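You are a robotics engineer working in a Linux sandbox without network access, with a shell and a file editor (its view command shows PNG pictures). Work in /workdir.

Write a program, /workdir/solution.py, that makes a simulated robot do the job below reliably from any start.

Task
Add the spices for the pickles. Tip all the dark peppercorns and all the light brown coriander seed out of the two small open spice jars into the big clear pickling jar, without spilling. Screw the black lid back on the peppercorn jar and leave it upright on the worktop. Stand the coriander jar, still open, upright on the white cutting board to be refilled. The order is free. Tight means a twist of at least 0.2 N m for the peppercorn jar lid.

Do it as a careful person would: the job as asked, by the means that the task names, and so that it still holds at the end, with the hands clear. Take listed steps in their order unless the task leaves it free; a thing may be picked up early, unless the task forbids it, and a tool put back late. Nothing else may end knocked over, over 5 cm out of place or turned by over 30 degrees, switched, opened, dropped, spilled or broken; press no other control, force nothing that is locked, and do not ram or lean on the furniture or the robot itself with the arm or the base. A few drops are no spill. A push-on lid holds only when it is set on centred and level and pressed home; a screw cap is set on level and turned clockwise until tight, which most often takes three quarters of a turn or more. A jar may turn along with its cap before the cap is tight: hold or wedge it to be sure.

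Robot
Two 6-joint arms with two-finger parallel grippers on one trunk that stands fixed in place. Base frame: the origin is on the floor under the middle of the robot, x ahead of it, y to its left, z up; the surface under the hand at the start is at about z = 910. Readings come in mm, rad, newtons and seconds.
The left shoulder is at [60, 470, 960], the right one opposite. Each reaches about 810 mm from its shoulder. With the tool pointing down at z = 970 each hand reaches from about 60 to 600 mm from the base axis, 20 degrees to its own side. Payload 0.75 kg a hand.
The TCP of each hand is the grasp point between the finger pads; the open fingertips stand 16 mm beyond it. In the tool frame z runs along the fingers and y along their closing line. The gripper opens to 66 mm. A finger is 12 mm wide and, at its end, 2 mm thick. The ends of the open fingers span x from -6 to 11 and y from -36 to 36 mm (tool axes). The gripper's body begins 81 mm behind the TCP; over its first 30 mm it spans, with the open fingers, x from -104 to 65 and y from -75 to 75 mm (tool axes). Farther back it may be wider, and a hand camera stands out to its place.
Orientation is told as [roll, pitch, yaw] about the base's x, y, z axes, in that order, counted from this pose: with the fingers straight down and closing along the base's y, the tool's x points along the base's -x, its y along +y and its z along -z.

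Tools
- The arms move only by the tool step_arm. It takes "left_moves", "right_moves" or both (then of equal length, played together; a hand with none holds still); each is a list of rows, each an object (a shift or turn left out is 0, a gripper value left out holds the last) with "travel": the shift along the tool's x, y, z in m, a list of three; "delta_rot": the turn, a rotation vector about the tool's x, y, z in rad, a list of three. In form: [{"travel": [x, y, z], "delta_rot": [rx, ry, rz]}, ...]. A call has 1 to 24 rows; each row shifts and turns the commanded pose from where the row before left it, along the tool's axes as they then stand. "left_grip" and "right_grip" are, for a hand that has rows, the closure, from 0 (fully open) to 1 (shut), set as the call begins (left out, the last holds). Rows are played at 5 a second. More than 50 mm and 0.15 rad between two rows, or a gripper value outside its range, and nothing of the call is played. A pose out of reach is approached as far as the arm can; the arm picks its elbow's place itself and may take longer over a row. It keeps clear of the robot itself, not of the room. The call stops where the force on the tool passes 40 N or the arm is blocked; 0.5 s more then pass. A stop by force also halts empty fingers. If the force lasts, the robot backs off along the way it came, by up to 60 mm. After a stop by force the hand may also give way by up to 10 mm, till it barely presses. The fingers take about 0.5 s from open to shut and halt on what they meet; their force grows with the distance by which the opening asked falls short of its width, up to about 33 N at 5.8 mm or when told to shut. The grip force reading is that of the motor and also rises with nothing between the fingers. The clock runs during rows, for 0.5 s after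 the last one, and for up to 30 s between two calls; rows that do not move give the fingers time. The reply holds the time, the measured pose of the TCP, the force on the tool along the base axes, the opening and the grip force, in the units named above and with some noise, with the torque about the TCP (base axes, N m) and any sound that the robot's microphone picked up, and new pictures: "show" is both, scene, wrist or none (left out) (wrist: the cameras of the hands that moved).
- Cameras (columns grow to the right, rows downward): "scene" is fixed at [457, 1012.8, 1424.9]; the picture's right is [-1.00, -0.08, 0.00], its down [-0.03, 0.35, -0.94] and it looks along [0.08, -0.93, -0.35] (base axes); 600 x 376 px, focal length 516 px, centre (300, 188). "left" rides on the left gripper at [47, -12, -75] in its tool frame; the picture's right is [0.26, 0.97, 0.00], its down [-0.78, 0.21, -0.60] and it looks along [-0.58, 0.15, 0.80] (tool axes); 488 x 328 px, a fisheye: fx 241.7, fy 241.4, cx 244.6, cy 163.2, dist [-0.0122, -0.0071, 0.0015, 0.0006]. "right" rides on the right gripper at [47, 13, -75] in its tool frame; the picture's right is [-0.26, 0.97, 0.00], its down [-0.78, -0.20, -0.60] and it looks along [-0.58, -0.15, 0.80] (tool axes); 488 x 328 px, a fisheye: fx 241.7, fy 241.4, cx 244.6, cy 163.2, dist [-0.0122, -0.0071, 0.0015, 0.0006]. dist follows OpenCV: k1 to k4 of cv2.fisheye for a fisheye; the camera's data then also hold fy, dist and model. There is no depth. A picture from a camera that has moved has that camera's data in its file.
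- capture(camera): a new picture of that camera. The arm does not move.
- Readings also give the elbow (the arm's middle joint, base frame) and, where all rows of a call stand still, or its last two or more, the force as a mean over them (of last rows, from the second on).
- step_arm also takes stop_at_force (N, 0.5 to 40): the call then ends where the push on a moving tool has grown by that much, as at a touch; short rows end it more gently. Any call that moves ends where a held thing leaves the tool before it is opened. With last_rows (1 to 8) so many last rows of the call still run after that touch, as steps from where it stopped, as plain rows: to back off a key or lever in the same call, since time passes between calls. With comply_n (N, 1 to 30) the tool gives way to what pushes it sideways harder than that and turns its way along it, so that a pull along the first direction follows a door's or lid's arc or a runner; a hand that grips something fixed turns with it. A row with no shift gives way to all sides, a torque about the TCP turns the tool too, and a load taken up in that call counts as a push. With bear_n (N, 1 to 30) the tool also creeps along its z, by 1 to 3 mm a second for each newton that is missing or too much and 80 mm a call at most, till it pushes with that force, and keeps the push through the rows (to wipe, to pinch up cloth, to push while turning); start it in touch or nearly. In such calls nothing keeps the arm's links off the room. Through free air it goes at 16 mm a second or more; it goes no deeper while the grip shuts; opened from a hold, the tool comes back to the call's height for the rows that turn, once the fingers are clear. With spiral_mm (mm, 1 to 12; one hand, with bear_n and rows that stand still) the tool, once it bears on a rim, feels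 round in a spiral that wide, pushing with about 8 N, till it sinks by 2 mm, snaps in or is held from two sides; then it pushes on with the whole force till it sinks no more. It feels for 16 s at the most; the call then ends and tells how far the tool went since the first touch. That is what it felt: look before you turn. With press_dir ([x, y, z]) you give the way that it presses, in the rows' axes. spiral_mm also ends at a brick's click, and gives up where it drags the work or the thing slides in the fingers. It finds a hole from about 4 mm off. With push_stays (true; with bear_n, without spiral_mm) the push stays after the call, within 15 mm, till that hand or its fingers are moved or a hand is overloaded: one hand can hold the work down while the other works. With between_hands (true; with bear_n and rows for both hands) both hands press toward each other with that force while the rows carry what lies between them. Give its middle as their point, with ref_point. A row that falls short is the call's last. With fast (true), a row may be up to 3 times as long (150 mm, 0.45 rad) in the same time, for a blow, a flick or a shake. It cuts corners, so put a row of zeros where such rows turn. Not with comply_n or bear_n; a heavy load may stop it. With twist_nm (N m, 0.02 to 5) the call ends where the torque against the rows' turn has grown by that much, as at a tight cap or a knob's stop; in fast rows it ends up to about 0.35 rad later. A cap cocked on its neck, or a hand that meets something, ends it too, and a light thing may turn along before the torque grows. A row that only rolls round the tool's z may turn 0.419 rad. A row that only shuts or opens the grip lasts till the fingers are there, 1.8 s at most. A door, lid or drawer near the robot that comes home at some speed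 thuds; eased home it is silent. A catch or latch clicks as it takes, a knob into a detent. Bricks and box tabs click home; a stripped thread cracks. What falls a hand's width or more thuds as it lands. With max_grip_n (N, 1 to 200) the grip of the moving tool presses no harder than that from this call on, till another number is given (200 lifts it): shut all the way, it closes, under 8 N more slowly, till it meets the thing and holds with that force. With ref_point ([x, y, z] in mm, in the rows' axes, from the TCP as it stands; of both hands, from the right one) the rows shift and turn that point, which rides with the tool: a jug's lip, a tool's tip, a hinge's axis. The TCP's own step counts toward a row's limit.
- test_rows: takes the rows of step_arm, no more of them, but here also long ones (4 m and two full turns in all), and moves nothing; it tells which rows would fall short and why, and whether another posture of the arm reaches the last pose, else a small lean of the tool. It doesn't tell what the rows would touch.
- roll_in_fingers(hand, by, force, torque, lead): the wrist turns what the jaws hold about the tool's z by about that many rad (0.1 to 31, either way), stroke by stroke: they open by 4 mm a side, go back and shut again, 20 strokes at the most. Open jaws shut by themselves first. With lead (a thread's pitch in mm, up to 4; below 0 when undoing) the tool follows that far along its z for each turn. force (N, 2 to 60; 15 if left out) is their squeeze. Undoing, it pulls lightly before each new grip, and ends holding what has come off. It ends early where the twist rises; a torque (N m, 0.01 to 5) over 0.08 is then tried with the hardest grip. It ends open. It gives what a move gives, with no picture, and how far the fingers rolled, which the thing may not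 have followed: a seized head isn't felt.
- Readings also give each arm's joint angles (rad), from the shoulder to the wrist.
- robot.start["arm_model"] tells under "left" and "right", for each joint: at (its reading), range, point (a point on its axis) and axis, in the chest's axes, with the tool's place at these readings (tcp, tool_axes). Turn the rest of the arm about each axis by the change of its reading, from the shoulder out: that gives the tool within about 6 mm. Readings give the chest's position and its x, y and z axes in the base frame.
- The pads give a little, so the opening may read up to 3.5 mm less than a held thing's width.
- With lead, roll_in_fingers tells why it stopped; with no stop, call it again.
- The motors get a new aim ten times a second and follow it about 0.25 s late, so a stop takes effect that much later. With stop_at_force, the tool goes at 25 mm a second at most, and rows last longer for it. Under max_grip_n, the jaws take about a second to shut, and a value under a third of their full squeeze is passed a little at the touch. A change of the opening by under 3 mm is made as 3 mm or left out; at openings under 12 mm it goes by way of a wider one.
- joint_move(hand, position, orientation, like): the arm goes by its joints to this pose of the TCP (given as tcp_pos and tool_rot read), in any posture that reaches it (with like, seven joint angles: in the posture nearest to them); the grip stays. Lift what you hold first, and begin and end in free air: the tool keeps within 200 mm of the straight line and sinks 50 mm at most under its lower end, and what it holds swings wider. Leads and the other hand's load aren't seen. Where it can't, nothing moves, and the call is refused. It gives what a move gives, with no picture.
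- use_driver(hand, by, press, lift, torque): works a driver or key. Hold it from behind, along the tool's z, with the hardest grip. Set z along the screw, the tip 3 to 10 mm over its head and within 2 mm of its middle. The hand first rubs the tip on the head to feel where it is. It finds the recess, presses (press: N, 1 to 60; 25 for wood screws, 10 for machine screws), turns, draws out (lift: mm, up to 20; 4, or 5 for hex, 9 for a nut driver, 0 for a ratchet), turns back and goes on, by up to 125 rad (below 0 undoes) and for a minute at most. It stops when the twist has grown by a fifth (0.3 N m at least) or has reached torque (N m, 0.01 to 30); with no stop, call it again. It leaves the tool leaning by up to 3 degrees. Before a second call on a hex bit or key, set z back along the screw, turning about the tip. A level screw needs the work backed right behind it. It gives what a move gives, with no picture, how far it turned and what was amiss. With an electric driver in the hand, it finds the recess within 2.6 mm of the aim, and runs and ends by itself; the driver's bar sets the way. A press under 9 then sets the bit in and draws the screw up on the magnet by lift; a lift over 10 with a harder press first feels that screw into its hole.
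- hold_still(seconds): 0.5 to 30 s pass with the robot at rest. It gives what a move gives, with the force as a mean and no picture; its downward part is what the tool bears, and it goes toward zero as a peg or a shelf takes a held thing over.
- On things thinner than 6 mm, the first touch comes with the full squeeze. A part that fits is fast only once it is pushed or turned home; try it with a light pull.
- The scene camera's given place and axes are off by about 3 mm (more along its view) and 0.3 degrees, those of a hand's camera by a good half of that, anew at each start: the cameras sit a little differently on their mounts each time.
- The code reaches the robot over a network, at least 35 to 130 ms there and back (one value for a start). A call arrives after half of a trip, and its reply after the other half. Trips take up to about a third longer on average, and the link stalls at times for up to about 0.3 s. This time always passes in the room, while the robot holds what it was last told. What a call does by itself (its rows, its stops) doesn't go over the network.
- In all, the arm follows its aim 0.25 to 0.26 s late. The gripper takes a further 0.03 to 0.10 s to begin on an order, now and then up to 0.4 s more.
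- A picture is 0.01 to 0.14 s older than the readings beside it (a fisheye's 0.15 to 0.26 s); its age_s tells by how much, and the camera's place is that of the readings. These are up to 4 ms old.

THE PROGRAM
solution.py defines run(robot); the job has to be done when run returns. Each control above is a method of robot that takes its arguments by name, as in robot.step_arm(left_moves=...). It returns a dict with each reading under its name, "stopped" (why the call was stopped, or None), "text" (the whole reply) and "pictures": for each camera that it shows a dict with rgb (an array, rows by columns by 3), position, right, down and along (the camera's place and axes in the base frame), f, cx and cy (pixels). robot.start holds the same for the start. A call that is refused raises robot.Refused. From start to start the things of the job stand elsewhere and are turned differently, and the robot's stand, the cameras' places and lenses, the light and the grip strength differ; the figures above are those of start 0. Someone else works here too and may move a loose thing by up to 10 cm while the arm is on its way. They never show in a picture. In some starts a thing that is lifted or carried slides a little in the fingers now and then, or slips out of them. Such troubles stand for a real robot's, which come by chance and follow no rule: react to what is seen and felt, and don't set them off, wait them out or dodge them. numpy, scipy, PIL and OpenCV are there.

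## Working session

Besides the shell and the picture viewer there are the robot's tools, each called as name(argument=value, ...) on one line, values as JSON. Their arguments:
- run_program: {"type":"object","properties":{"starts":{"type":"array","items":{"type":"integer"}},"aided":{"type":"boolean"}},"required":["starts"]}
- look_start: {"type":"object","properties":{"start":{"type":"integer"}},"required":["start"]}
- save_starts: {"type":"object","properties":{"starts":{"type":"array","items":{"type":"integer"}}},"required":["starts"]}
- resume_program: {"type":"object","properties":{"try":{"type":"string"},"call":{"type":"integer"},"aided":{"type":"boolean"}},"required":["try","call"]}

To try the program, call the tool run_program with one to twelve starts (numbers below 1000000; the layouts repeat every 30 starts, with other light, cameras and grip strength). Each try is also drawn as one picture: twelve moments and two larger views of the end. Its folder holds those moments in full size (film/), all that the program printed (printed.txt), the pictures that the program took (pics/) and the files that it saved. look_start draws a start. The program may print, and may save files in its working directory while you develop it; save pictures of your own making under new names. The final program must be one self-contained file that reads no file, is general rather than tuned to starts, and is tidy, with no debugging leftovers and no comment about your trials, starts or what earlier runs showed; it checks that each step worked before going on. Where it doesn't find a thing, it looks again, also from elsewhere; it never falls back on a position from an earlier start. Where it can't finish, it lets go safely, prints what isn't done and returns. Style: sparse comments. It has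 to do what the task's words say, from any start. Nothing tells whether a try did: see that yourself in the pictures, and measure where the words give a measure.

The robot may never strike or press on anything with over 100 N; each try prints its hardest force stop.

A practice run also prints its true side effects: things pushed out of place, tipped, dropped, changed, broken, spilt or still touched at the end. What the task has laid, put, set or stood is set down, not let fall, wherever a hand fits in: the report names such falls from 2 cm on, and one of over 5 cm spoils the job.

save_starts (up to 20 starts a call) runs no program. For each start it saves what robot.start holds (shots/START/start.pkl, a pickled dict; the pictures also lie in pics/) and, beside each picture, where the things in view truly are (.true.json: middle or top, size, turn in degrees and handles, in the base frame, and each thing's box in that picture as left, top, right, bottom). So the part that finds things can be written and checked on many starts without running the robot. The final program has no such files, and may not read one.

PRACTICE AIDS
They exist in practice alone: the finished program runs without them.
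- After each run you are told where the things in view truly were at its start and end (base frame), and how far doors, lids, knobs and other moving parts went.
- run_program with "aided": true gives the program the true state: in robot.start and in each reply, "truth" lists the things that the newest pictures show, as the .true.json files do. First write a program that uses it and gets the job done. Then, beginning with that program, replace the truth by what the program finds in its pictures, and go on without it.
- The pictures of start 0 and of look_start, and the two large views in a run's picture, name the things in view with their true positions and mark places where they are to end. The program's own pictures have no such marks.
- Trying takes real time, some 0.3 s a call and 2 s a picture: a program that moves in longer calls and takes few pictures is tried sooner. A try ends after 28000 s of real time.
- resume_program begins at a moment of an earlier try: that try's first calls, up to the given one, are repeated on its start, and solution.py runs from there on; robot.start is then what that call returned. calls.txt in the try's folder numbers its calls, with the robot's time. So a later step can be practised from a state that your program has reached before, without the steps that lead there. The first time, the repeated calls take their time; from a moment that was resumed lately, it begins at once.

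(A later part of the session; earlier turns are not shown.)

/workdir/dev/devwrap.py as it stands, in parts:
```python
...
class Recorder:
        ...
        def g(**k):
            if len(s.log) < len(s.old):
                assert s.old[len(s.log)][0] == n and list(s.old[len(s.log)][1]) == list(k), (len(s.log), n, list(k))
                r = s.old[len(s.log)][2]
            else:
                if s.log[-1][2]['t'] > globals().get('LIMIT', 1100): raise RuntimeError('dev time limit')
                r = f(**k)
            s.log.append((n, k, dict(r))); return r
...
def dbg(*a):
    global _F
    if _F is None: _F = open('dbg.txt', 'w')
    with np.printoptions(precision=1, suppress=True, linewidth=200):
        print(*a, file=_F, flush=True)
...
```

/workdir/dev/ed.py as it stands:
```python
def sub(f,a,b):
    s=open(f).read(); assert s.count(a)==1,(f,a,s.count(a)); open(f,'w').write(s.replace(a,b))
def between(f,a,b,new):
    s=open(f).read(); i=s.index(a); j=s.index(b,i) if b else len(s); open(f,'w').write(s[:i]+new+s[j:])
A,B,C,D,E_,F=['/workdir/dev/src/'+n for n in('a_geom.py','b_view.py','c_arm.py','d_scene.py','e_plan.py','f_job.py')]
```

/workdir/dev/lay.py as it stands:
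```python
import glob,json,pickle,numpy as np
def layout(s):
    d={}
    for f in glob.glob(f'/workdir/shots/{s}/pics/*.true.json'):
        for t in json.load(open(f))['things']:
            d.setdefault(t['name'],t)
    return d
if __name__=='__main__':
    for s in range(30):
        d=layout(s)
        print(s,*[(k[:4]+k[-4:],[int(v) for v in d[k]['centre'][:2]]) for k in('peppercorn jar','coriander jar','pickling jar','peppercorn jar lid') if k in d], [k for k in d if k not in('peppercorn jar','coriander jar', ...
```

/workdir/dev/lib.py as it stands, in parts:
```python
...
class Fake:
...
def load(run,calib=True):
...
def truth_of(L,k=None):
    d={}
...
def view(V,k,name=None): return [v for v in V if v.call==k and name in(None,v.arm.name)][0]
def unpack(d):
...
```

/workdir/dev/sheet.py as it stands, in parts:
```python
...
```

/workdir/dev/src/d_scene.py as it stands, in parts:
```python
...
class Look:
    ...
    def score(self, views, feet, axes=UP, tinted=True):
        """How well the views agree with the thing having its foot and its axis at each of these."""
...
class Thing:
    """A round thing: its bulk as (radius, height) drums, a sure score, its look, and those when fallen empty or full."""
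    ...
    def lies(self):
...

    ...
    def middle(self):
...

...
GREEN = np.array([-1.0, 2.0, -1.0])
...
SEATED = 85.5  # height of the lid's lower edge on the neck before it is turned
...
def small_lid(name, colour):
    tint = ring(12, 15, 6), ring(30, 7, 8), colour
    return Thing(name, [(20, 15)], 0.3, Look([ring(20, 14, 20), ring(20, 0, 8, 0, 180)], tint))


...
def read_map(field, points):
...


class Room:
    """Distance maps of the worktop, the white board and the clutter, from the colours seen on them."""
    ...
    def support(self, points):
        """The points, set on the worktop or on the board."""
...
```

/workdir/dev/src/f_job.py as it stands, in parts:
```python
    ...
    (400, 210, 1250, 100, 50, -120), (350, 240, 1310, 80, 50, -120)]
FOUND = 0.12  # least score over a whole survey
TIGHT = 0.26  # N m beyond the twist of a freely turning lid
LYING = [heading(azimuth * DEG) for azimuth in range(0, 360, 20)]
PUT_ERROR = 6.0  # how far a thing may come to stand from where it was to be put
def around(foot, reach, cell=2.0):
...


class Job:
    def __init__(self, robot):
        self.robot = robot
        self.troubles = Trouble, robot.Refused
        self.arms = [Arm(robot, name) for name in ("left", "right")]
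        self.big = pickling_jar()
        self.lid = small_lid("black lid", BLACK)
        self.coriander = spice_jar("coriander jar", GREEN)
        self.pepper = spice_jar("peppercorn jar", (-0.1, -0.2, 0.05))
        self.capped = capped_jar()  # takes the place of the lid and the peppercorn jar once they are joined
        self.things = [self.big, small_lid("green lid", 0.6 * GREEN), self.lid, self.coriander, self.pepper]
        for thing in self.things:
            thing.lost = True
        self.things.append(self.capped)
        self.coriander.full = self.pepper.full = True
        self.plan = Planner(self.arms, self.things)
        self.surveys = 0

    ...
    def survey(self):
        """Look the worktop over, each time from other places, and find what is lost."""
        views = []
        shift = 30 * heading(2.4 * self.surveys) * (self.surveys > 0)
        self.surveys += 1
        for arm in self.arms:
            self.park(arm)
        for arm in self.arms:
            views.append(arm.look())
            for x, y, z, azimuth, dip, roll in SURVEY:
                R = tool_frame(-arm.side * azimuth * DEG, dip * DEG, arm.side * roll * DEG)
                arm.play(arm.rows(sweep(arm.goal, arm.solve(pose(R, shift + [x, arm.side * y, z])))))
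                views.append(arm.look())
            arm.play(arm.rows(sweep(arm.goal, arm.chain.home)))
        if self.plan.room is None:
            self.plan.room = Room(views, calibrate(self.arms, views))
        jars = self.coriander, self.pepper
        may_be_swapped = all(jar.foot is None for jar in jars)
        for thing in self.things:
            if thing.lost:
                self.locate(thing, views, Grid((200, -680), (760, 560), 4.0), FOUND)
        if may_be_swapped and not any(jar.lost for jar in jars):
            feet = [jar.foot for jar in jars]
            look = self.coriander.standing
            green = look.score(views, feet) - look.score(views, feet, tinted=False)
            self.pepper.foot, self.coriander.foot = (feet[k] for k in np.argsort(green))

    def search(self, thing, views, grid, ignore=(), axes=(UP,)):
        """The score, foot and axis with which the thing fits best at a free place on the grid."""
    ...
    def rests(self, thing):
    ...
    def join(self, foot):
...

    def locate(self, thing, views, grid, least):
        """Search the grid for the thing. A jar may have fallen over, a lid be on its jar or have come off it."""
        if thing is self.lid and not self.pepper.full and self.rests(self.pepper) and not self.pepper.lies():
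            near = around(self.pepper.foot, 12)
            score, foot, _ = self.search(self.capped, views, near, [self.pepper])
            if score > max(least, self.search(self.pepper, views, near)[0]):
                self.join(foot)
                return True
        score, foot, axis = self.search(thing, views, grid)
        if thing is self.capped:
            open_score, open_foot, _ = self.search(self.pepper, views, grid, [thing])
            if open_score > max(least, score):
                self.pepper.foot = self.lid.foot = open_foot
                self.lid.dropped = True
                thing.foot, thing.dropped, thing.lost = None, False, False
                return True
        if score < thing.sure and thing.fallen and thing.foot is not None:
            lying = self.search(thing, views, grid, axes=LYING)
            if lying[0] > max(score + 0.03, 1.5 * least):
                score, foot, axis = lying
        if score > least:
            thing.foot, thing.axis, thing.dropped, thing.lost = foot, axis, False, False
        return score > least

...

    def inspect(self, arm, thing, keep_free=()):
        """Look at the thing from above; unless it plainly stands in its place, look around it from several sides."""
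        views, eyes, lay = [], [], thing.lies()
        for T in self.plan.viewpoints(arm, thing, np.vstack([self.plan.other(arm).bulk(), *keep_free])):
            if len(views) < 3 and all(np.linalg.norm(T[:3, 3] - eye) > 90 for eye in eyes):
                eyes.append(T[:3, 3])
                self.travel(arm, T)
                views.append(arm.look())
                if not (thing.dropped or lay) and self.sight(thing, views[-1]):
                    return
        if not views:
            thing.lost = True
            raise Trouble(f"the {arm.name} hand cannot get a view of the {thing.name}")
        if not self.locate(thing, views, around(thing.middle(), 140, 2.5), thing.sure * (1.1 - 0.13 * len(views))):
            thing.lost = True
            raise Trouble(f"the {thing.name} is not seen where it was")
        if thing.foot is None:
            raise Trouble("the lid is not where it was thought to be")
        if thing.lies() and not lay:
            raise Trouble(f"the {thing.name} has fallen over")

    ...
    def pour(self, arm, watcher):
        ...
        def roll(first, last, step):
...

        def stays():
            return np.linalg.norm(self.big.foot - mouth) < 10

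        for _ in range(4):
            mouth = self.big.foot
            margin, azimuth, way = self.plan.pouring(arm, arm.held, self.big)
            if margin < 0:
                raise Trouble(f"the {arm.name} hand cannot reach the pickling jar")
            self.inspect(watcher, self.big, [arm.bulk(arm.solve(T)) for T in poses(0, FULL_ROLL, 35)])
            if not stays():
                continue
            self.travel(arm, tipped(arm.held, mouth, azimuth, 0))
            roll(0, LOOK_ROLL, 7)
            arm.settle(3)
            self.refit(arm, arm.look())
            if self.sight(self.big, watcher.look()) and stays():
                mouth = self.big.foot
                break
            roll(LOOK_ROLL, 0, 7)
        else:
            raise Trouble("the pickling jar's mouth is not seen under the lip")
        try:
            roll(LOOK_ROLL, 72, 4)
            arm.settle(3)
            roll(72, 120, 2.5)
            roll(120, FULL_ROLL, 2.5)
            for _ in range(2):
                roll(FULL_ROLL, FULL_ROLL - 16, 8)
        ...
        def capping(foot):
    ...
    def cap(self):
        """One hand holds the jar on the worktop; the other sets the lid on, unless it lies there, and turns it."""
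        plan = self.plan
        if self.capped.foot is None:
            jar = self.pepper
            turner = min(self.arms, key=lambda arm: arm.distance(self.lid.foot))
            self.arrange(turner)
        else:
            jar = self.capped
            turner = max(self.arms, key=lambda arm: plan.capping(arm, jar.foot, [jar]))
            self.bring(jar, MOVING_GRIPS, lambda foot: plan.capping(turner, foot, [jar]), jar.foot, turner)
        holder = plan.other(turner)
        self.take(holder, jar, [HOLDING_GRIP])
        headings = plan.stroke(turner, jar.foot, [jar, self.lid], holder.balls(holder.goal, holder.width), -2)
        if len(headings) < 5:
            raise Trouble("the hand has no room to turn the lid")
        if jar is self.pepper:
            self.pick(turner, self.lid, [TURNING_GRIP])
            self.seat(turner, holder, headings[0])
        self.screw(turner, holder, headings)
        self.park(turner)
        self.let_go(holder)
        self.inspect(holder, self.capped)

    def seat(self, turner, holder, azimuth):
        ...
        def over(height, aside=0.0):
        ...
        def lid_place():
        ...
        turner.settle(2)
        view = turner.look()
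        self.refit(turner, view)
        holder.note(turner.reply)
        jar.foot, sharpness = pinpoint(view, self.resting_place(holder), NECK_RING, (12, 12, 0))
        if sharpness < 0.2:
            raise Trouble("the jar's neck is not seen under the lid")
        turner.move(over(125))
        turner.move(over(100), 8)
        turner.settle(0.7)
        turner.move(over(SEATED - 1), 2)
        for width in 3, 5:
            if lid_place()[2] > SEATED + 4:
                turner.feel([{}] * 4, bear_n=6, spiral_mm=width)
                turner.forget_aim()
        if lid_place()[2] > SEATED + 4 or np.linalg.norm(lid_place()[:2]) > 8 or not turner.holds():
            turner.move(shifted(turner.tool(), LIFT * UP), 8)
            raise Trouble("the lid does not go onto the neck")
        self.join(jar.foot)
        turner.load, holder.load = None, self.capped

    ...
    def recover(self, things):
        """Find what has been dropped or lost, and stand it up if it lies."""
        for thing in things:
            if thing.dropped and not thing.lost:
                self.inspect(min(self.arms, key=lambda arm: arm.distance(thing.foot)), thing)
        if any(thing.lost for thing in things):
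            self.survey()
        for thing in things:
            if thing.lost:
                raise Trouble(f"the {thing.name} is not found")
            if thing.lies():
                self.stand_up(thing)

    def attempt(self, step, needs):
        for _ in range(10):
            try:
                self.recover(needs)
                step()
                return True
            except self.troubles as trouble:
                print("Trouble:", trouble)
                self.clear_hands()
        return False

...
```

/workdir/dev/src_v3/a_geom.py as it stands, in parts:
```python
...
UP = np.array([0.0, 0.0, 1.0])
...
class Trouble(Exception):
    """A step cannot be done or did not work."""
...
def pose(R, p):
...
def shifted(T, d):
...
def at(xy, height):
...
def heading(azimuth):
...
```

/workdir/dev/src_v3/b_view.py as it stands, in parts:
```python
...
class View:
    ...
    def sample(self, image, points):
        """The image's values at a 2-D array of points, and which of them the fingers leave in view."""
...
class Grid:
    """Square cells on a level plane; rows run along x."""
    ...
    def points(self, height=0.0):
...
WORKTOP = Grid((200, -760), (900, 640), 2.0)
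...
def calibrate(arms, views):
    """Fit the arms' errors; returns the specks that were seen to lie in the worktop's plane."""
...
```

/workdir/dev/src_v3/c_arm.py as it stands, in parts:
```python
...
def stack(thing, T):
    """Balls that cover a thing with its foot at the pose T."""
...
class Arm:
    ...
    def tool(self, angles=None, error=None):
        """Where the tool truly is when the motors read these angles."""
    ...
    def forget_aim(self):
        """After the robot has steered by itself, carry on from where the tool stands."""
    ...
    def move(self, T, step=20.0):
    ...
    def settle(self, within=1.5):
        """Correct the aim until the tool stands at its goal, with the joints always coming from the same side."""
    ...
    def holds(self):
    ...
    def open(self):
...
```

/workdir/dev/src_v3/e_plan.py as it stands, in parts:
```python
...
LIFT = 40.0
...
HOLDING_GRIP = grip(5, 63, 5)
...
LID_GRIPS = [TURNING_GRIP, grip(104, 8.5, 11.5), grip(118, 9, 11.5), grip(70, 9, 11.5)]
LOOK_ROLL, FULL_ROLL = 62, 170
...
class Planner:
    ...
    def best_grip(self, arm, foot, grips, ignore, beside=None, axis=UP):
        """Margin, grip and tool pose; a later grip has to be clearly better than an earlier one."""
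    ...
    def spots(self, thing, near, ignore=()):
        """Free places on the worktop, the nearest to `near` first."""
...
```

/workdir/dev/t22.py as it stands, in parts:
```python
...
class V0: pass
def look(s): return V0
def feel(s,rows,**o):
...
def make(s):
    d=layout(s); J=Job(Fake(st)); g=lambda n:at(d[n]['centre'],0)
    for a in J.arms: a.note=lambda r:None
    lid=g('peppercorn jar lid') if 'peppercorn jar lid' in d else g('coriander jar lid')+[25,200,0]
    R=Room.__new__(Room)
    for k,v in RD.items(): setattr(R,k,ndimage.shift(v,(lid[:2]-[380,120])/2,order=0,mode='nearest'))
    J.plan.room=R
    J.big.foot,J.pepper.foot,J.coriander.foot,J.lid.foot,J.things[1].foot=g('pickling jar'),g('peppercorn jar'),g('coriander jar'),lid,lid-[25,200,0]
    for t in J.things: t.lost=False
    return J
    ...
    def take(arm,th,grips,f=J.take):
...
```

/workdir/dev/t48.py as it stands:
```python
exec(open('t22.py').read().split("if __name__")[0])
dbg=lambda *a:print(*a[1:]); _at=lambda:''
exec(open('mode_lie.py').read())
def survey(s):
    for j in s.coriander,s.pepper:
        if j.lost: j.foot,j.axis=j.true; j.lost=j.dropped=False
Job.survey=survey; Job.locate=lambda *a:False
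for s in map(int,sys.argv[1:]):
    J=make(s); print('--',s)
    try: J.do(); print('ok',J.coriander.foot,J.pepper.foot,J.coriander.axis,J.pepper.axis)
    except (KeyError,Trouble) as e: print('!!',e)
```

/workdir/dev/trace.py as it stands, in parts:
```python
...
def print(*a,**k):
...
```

```bash
cd /workdir/dev && export OMP_NUM_THREADS=1; cat > t62.py <<'E'
exec(open('t22.py').read().split("if __name__")[0])
def real(run):
    d=pickle.load(open(f'/workdir/runs/{run}/plan.pkl','rb')); J=Job(Fake(d['start'])); R=J.plan.room=Room.__new__(Room); R.__dict__=d['room']
    for a,e in zip(J.arms,d['err']): a.error=e; a.note=lambda r:None
    for t in J.things[:5]: t.foot,t.lost=d['feet'][t.name],False
    return J
if __name__=='__main__':
    J=real(sys.argv[1]); print({t.name:t.foot for t in J.things}); p=J.plan; jar,lid=J.pepper,J.lid; both=[jar,lid]; J.coriander.foot=at((613,-558),10)
    for turner in J.arms:
        S=p.spots(jar,at((280,100*turner.side),0),[lid])[:150]
        o=[(f[:2],p.capping(turner,f,both,PUT_ERROR),p.best_grip(turner,lid.foot,LID_GRIPS,both,stack(jar,pose(np.eye(3),f)))[0]) for f in S]
        print(turner.name,'free lid grip',p.best_grip(turner,lid.foot,LID_GRIPS,both)[0],'n',len(S))
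        print(*['(%d,%d):%.0f/%.0f'%(*f,a,b) for f,a,b in o if a>5][:30])
E
python3 t62.py 025_start26
```

```text
{'pickling jar': array([453.1, -11.6, 910. ]), 'green lid': array([332.4,  17.5, 910. ]), 'black lid': array([ 584.7, -336.7,  910. ]), 'coriander jar': array([ 378.1, -312.4,  910. ]), 'peppercorn jar': array([318.9, 121.7, 910. ]), 'capped jar': None}
left free lid grip -40.0 n 150
(280,104):27/-40 (280,88):27/-40 (264,104):27/-40 (296,104):27/-40 (264,88):27/-40 (280,120):27/-40 (296,88):27/-40 (264,120):27/-40 (296,120):27/-40 (248,104):27/-40 (264,72):27/-40 (312,104):27/-40 (248,88):27/-40 (280,136):27/-40 (248,120):27/-40 (312,120):27/-40 (264,136):27/-40 (296,136):27/-40 (248,72):27/-40 (248,136):27/-40 (312,136):27/-40 (328,104):18/-40 (280,152):27/-40 (328,120):21/-40 (248,56):24/-40 (264,152):27/-40 (296,152):27/-40 (328,136):27/-40 (248,152):27/-40 (312,152):27/-40
right free lid grip -21.0 n 150
(280,-104):27/-21 (280,-88):27/-21 (264,-104):27/-21 (296,-104):27/-21 (264,-88):27/-21 (280,-120):27/-21 (296,-88):15/-21 (264,-120):27/-21 (296,-120):27/-21 (280,-72):27/-21 (248,-104):27/-21 (264,-72):27/-21 (296,-72):14/-21 (312,-104):16/-21 (248,-88):27/-21 (312,-88):15/-21 (280,-136):27/-21 (248,-120):27/-21 (312,-120):18/-21 (264,-136):27/-21 (296,-136):27/-21 (248,-72):27/-21 (312,-72):9/-21 (280,-56):14/-21 (264,-56):27/-21 (296,-56):12/-21 (248,-136):27/-21 (312,-136):27/-21 (328,-104):8/-21 (280,-152):27/-21
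```

```bash
cd /workdir/dev && export OMP_NUM_THREADS=1; grep "18 140" ../runs/025_start26/dbg.txt | cut -c1-100; cat > mksv.py <<'E'
exec(open('lib.py').read())
run=sys.argv[1]
if not os.path.exists(f'/workdir/runs/{run}/sv.pkl'):
    L,arms,V=load(run)
    if 'specks' not in L[0][1]: L[0][1]['specks']=calibrate(arms,V[:18])
    def pack(v): return dict(pic=L[v.call][2]['pictures'][v.arm.name],T=v.T,window=v.arm.window,name=v.arm.name,call=v.call)
    R=Room(V[:18],L[0][1]['specks']); T=truth_of(L,V[17].call)
    pickle.dump(dict(views=[pack(v) for v in V[:18]],room=R.__dict__,truth=T,start=L[0][2]),open(f'/workdir/runs/{run}/sv.pkl','wb'))
E
ls -d ../runs/02[0-5]_* | sed 's/.*runs.//' | xargs -P2 -n1 timeout 200 python3 mksv.py 2>&1 | tail -5; ls ../runs/*/sv.pkl | wc -l; df -h /workdir | tail -1
```

```text
38 86s    search pickling jar 18 140 0.25 [453.1 -11.6 910. ]  err [ 2.1 -3.6] 
38 86s    search green lid 18 140 0.29 [332.4  17.5 910. ]  err [ 27.4 197.5] 
38 86s    search black lid 18 140 0.15 [ 584.7 -336.7  910. ]  err [ 254.7 -356.7] 
38 86s    search coriander jar 18 140 0.22 [ 378.1 -312.4  910. ]  err [ 0.1 -2.4] 
38 86s    search peppercorn jar 18 140 0.23 [318.9 121.7 910. ]  err [ 2.9 -4.3] 
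50
/dev/vda        252G  7.0G   75G   9% /
```

```bash
cd /workdir/dev && export OMP_NUM_THREADS=1; cat > sv.py <<'E'
exec(open('lib.py').read())
RUNS=sorted(f.split('/')[-2] for f in glob.glob('/workdir/runs/*/sv.pkl'))
def svload(run):
    d=pickle.load(open(f'/workdir/runs/{run}/sv.pkl','rb')); J=Job(Fake(d['start'])); R=J.plan.room=Room.__new__(Room); R.__dict__=d['room']
    T=d['truth']; g=lambda n:at(T[n]['centre'],0)
    lid=g('peppercorn jar lid') if 'peppercorn jar lid' in T else g('coriander jar lid')+[25,200,0] if 'coriander jar lid' in T else g('jar lid')-[270,220,0]
    true=[g('pickling jar'),lid-[25,200,0],lid,g('coriander jar'),g('peppercorn jar')]
    return J,[unpack(x) for x in d['views']],true
E
cat > t63.py <<'E'
exec(open('sv.py').read())
G=Grid((200,-680),(760,560),4.)
for run in RUNS[int(sys.argv[1])::2]:
    J,V,true=svload(run); P=J.plan.room.support(G.points().reshape(-1,3)); P=P[read_map(J.plan.room.to_edge,P)>0]; o=[]
    near=[np.linalg.norm((P-t)[:,:2],axis=1)<(30 if k else 70) for k,t in enumerate(true)]; rest=~np.any(near,axis=0)
    for k,th in enumerate(J.things[:5]):
        S=np.concatenate([th.standing.score(V,p) for p in np.array_split(P,6)]); tw=[0,2,1,4,3][k]
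        o.append('%2.0f/%2.0f/%2.0f'%(100*S[near[k]].max(),100*S[near[tw]].max() if k else 0,100*S[rest].max()))
    print('%-8s'%run.replace('start',''),*o,flush=True)
E
(timeout 570 python3 t63.py 0 > /tmp/c.txt 2>&1 & timeout 570 python3 t63.py 1 > /tmp/p.txt 2>&1; wait); echo "big green black cor pep (true/twin/rest)"; paste /tmp/c.txt /tmp/p.txt | head -30
```

```text
big green black cor pep (true/twin/rest)
020_0    24/ 0/ 5 36/29/20 37/12/14 26/16/10 24/21/ 9	020_1    22/ 0/ 5 32/24/19 35/12/13 23/15/10 24/19/ 6
020_10   18/ 0/ 5 36/28/17 39/15/13 22/15/ 8 23/19/ 6	020_2    22/ 0/ 5 32/30/18 40/11/14 25/15/11 23/21/ 7
020_4    18/ 0/ 4 35/30/16 38/13/13 20/15/ 9 23/16/ 6	020_5    22/ 0/ 5 32/26/18 33/11/11 24/14/ 9 23/21/ 6
020_6    17/ 0/ 5 32/31/16 43/12/14 19/15/10 21/14/ 8	020_7    20/ 0/ 5 34/30/18 39/12/12 27/17/10 25/20/ 6
021_0    22/ 0/ 5 36/28/20 36/12/15 26/17/10 24/21/ 9	021_1    23/ 0/ 5 32/25/19 34/12/13 23/15/10 24/19/ 7
021_10   18/ 0/ 5 36/28/17 39/14/13 22/15/ 9 23/19/ 6	021_11   22/ 0/ 5 34/30/19 38/13/13 22/18/ 9 24/17/ 8
021_13   23/ 0/ 5 29/28/20 36/ 8/13 26/14/ 9 20/22/ 7	021_17   21/ 0/ 5 36/27/19 37/11/11 20/16/10 23/15/ 6
021_2    22/ 0/ 5 33/31/18 41/12/14 25/15/10 23/21/ 7	021_25   22/ 0/ 5 35/34/18 45/15/15 24/17/ 9 22/19/ 8
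021_27   17/ 0/ 4 36/30/16 41/12/12 19/14/ 9 19/12/ 6	021_5    22/ 0/ 5 33/26/17 33/11/11 25/14/ 9 23/21/ 7
021_7    20/ 0/ 5 34/30/18 39/12/11 27/17/10 26/21/ 6	021_8    21/ 0/ 4 32/24/21 33/14/13 24/14/10 19/20/ 8
022_1    22/ 0/ 4 33/25/19 36/13/13 23/15/10 24/19/ 6	022_10   17/ 0/ 4 36/29/17 40/15/13 22/15/ 8 23/19/ 6
022_14   22/ 0/ 5 32/29/17 39/15/14 23/15/10 20/17/ 9	022_16   22/ 0/ 4 32/31/19 36/ 9/12 25/15/10 22/20/ 9
022_19   22/ 0/ 5 36/28/19 36/15/14 26/15/ 9 21/21/ 8	022_23   20/ 0/ 5 30/24/19 33/11/14 17/15/11 20/11/ 6
022_27   17/ 0/ 4 36/30/16 41/12/12 19/15/ 8 19/12/ 6	022_28   23/ 0/ 5 32/27/18 35/12/13 22/15/10 23/15/ 9
022_4    17/ 0/ 4 34/30/16 38/14/13 20/16/ 9 23/16/ 6	022_5    23/ 0/ 5 33/26/18 34/11/12 25/14/ 9 23/21/ 6
022_6    17/ 0/ 5 32/31/16 43/12/15 18/15/ 9 21/14/ 8	022_9    21/ 0/ 4 31/28/21 35/12/13 23/15/10 21/18/ 7
024_0    22/ 0/ 6 35/29/20 35/11/15 26/16/10 26/21/ 9	024_12   19/ 0/ 5 32/30/18 38/10/14 25/13/ 9 19/19/ 6
024_18   18/ 0/ 5 37/32/16 42/15/13 21/17/ 9 25/15/ 6	024_26   23/ 0/ 5 26/28/18 38/10/14 21/15/ 9 22/16/ 7
024_3    20/ 0/ 5 36/31/18 42/13/14 21/16/ 9 22/17/ 7	024_7    19/ 0/ 5 34/30/17 40/12/12 27/17/10 26/21/ 7
025_12   20/ 0/ 5 32/30/18 38/10/14 25/14/ 9 19/20/ 7	025_14   22/ 0/ 4 31/28/17 38/14/14 23/15/10 20/17/ 9
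025_15   17/ 0/ 5 31/29/20 38/13/12 22/15/ 9 22/17/ 7	025_18   18/ 0/ 5 37/30/16 42/15/13 21/17/ 9 26/15/ 6
025_20   20/ 0/ 4 33/27/18 36/ 9/11 23/14/ 8 21/18/ 8	025_21   20/ 0/ 4 33/27/20 37/12/12 20/17/ 9 25/17/ 7
025_22   21/ 0/ 5 36/33/19 43/15/13 25/16/ 9 25/21/ 6	025_23   20/ 0/ 5 30/24/19 33/11/14 17/15/11 21/11/ 6
025_24   21/ 0/ 5 30/28/18 36/10/14 26/17/ 9 24/20/ 8	025_26   23/ 0/ 5 26/28/18 37/10/14 21/15/ 9 22/16/ 7
025_29   21/ 0/ 5 34/31/20 41/12/12 23/13/ 9 18/18/ 7	025_5    23/ 0/ 5 33/26/18 33/10/12 24/14/ 9 23/20/ 6
```

```bash
cd /workdir/dev && export OMP_NUM_THREADS=1; cat ../runs/02[2-5]*/dbg.txt | awk '/search black lid 1 /{print $8}' | sort -n | awk '{a[NR]=$1} END{print "lid",NR,a[1],a[2],a[3],a[4],a[int(NR/2)],a[NR]}'; cat ../runs/02[2-5]*/dbg.txt | awk '/search capped jar 1 /{print $8}' | sort -n | awk '{a[NR]=$1} END{print "capped",NR,a[1],a[2],a[3],a[4],a[int(NR/2)],a[NR]}'
cat > t64.py <<'E'
exec(open('lib.py').read())
L,arms,V=load('025_start14'); J=Job(Fake(L[0][2])); R=J.plan.room=Room(V[:18],L[0][1]['specks'])
for a,b in(292,332),(334,372),(374,416):
    W=[v for v in V if a<v.call<=b]; print(len(W),[ '%.2f'%J.search(t,W,around(at((326,484),0),20))[0] for t in(J.pepper,J.capped)],[ (v.arm.name[0],int(np.linalg.norm(v.T[:3,3]-at((326,484),60)))) for v in W if v.sample(v.gray,at((326,484),60)[None,None])[1].all()])
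G=WORKTOP.points(60)[::20,::20]; W=V[:18]
cov=sum(v.sample(v.gray,G)[1]*np.minimum(1,(330/np.linalg.norm(G-v.T[:3,3],axis=2))**2)*(np.linalg.norm(G-v.T[:3,3],axis=2)<650) for v in W)
print('y',G[0,:,1].astype(int)[1::2]); 
for i in range(0,12,2): print(int(G[i,0,0]),np.round(cov[i,1::2],1))
E
python3 t64.py
```

```text
lid 37 0.53 0.53 0.55 0.55 0.58 0.63
capped 23 0.37 0.37 0.38 0.38 0.40 0.46
18 ['0.10', '0.15'] [('l', 283), ('l', 445), ('l', 607), ('l', 460), ('r', 946), ('r', 1191), ('r', 890), ('r', 900)]
18 ['0.08', '0.15'] [('l', 285), ('l', 452), ('l', 562), ('l', 427), ('r', 895), ('r', 1141), ('r', 844), ('r', 729), ('r', 848)]
18 ['0.12', '0.16'] [('l', 281), ('l', 453), ('l', 594), ('r', 923), ('r', 1173), ('r', 864), ('r', 881)]
y [-720 -640 -560 -480 -400 -320 -240 -160  -80    0   80  160  240  320  400  480  560]
200 [0.7 1.  0.6 0.6 0.  2.9 2.9 1.6 2.7 3.1 2.5 2.  1.7 3.  1.4 0.5 0.6]
280 [0.8 1.  1.6 1.9 2.  4.2 4.  3.3 3.6 4.6 4.5 3.7 3.7 4.7 2.7 1.6 1.6]
360 [0.7 0.9 1.6 1.8 1.8 4.6 5.2 5.8 5.6 6.  6.3 5.4 6.4 5.2 3.6 1.8 1.8]
440 [0.  0.  1.4 1.7 2.8 3.4 4.  6.8 7.1 7.1 6.6 5.8 4.8 4.5 2.5 1.7 1.4]
520 [0.  0.  1.1 1.6 2.7 2.3 4.9 5.1 5.7 5.9 5.9 6.3 4.8 4.5 2.6 2.3 1.5]
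600 [0.  0.5 0.9 1.9 2.5 2.6 3.3 3.9 4.5 3.8 4.6 3.8 3.9 3.3 1.9 1.9 1.2]
```

```bash
cd /workdir/dev && cat > /tmp/e5.py <<'E'
import sys; sys.path.insert(0,'/workdir/dev')
from ed import *
sub(D,'Thing(name, [(20, 15)], 0.3,','Thing(name, [(20, 15)], 0.38,')
sub(F,'FOUND = 0.12  # least score over a whole survey\n','')
sub(F,'''[self.big, small_lid("green lid", 0.6 * GREEN), self.lid, self.coriander, self.pepper]''','''[self.big, self.lid, small_lid("green lid", 0.6 * GREEN), self.coriander, self.pepper]''')
sub(F,'''Grid((200, -680), (760, 560), 4.0), FOUND)''','''Grid((200, -680), (760, 560), 4.0), 0.55)''')
between(F,'    def locate(','    def inspect(','''    def locate(self, thing, views, grid, share):
        """Search the grid for the thing, down to a share of its sure score.

        A jar may have fallen over; the lid may be on its jar or have come off it.
        """
        pepper, capped, lid = self.pepper, self.capped, self.lid
        if thing is lid and not pepper.full and self.rests(pepper) and not pepper.lies():
            near = around(pepper.foot, 12)
            score, foot, _ = self.search(capped, views, near, [pepper])
            if score > max(share * capped.sure, self.search(pepper, views, near)[0]):
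                self.join(foot)
                return True
        either = thing is capped or thing is pepper and not pepper.full and (lid.dropped or lid.lost)
        forms = [pepper, capped] if either else [thing]
        score, foot, axis, form = max(((*self.search(form, views, grid, forms), form) for form in forms),
                                      key=lambda fit: fit[0])
        if score < thing.sure and thing.fallen and thing.foot is not None:
            lying = self.search(thing, views, grid, axes=LYING)
            if lying[0] > max(score + 0.03, 1.45 * share * thing.sure):
                score, foot, axis, form = *lying, thing
        if score < share * form.sure:
            return False
        if form is capped:
            self.join(foot)
        elif thing is capped:
            capped.foot, capped.dropped, capped.lost = None, False, False
            lid.foot, lid.dropped = foot, True
        form.foot, form.axis, form.dropped, form.lost = foot, axis, False, False
        return True

    def sight(self, thing, view):
        """Whether the view shows the thing standing about at its last place; a small thing's place is updated."""
        if thing is self.big:
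            here, anywhere = (self.search(thing, [view], around(thing.foot, reach))[0] for reach in (6, 110))
            return here > max(0.1, anywhere - 0.04)
        score, foot, _ = self.search(thing, [view], around(thing.foot, 12))
        if score > thing.sure:
            thing.foot = foot
        return score > thing.sure

''')
sub(F,'''around(thing.middle(), 140, 2.5), thing.sure * (1.1 - 0.13 * len(views))):''','''around(thing.middle(), 140, 2.5), 1.1 - 0.13 * len(views)):''')
sub(F,'''        def stays():
            return np.linalg.norm(self.big.foot - mouth) < 10

''','')
sub(F,'''            if not stays():
                continue
''','''            if np.linalg.norm(self.big.foot - mouth) > 10:
                continue
''')
sub(F,'''            if self.sight(self.big, watcher.look()) and stays():
                mouth = self.big.foot
                break
            roll(LOOK_ROLL, 0, 7)
''','''            if self.sight(self.big, watcher.look()):
                break
            roll(LOOK_ROLL, 0, 7)
            self.big.dropped = True
''')
sub(F,'''        self.take(holder, jar, [HOLDING_GRIP])
''','''        self.take(holder, jar, [HOLDING_GRIP])
        holder.move(shifted(holder.tool(holder.goal), -2 * UP))
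''')
between(F,'        turner.move(over(100), 8)','        self.join(jar.foot)\n        turner.load','''        turner.move(over(104), 8)
        turner.settle(0.7)
        turner.move(over(SEATED - 1), 2)
        sunk = max(SEATED + 4, lid_place()[2] - 5)
        for width in 3, 5:
            if lid_place()[2] > sunk:
                turner.feel([{}] * 4, bear_n=6, spiral_mm=width)
                turner.forget_aim()
        if lid_place()[2] > sunk or np.linalg.norm(lid_place()[:2]) > 8 or not turner.holds():
            before = lid_place()[2]
            turner.move(shifted(turner.tool(), LIFT * UP), 8)
            if lid_place()[2] > before + 0.4 * LIFT:  # else the thread has caught it after all
                raise Trouble("the lid does not go onto the neck")
''')
sub(F,'''        for _ in range(10):
            try:
                self.recover(needs)''','''        for count in range(10):
            for thing in needs:
                thing.lost |= count == 5 and thing.foot is not None
            try:
                self.recover(needs)''')
E
python3 /tmp/e5.py; sed -i 's/J.big.foot,J.pepper.foot,J.coriander.foot,J.lid.foot,J.things\[1\].foot/J.big.foot,J.pepper.foot,J.coriander.foot,J.lid.foot,J.things[2].foot/' t22.py
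cat > t65.py <<'E'
exec(open('lib.py').read())
import re
run=sys.argv[1]; L,arms,V=load(run); D=open(f'/workdir/runs/{run}/dbg.txt').read().split('\n'); d=pickle.load(open(f'/workdir/runs/{run}/plan.pkl','rb'))
J=Job(Fake(L[0][2])); R=J.plan.room=Room.__new__(Room); R.__dict__=d['room']; f=d['feet']['pickling jar']; out=[]
for l in D:
    if 'search pickling jar 1 ' in l:
        v=view(V,int(l.split()[0])); J.big.foot=f
        here,anyw=(J.search(J.big,[v],around(f,r))[0] for r in(6,110)); o=''
        for dd in 16,22,30,60:
            o+=str(sum(J.search(J.big,[v],around(f+dd*heading(a),6))[0]>max(.1,anyw-.04) for a in np.arange(8)*.785))
        out.append('%.0f/%.0f %s'%(100*here,100*anyw,o))
print(run[9:],' | '.join(out[:8]))
E
export OMP_NUM_THREADS=1; ls -d ../runs/025_* | sed 's/.*runs.//' | xargs -P2 -n1 python3 t65.py 2>&1 | cut -c1-200
```

```text
14 24/24 4000 | 22/22 4000 | 29/29 3000 | 28/28 3000 | 25/25 2100
12 24/24 2000 | 23/23 0000 | 21/21 2000 | 24/24 3000 | 22/22 4000 | 23/23 1000
15 26/26 0000 | 28/28 0000 | 24/24 1000 | 18/18 0000
20 32/32 0000 | 31/31 0000 | 22/22 1000 | 14/14 5001 | 26/26 0000 | 16/16 4000
21 34/34 0000 | 31/31 0000 | 26/26 0000 | 21/21 1000
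18 19/21 4000 | 21/22 7100 | 21/21 6400 | 27/27 1000 | 22/22 5300 | 23/23 3200 | 23/23 2100 | 19/19 7400
22 32/32 0000 | 31/31 0000 | 24/24 1000 | 20/20 0000
23 16/16 7620 | 16/16 7100 | 19/19 5100 | 17/17 7100
24 25/25 0000 | 26/26 0000 | 27/27 0000 | 18/18 0000
26 35/35 0000 | 35/35 1000 | 23/23 3000 | 19/19 0000
29 26/26 0000 | 26/26 0000 | 26/26 3000 | 22/22 1000
5 25/25 0000 | 24/24 2000 | 25/25 2000 | 27/27 1000
```

```bash
cd /workdir/dev && sed -i 's/\.dropped/.unsure/g' src/*.py mode_lie.py t48.py && sed -i 's/"""Find what has been dropped or lost, and stand it up if it lies."""/"""Find what has been dropped, moved or lost, and stand it up if it lies."""/' src/f_job.py && grep -n "dropped" src/*.py; export OMP_NUM_THREADS=1; python3 t22.py 26 2>&1 | cut -c1-250; python3 t48.py 3 | tail -2; ./build.sh trace.py
```

```text
src/f_job.py:559:        """Find what has been dropped, moved or lost, and stand it up if it lies."""
26 cpu4 t292 r:cor20/m30 ->(592,-568) l:pep20/m30 ->(280,120) l:bla118/m18 ->(376,152) r:pep5/m30 l:bla90/m25 l-stroke19
Trouble: the coriander jar is not seen where it was
!! 'inspect < recover < attempt'
```

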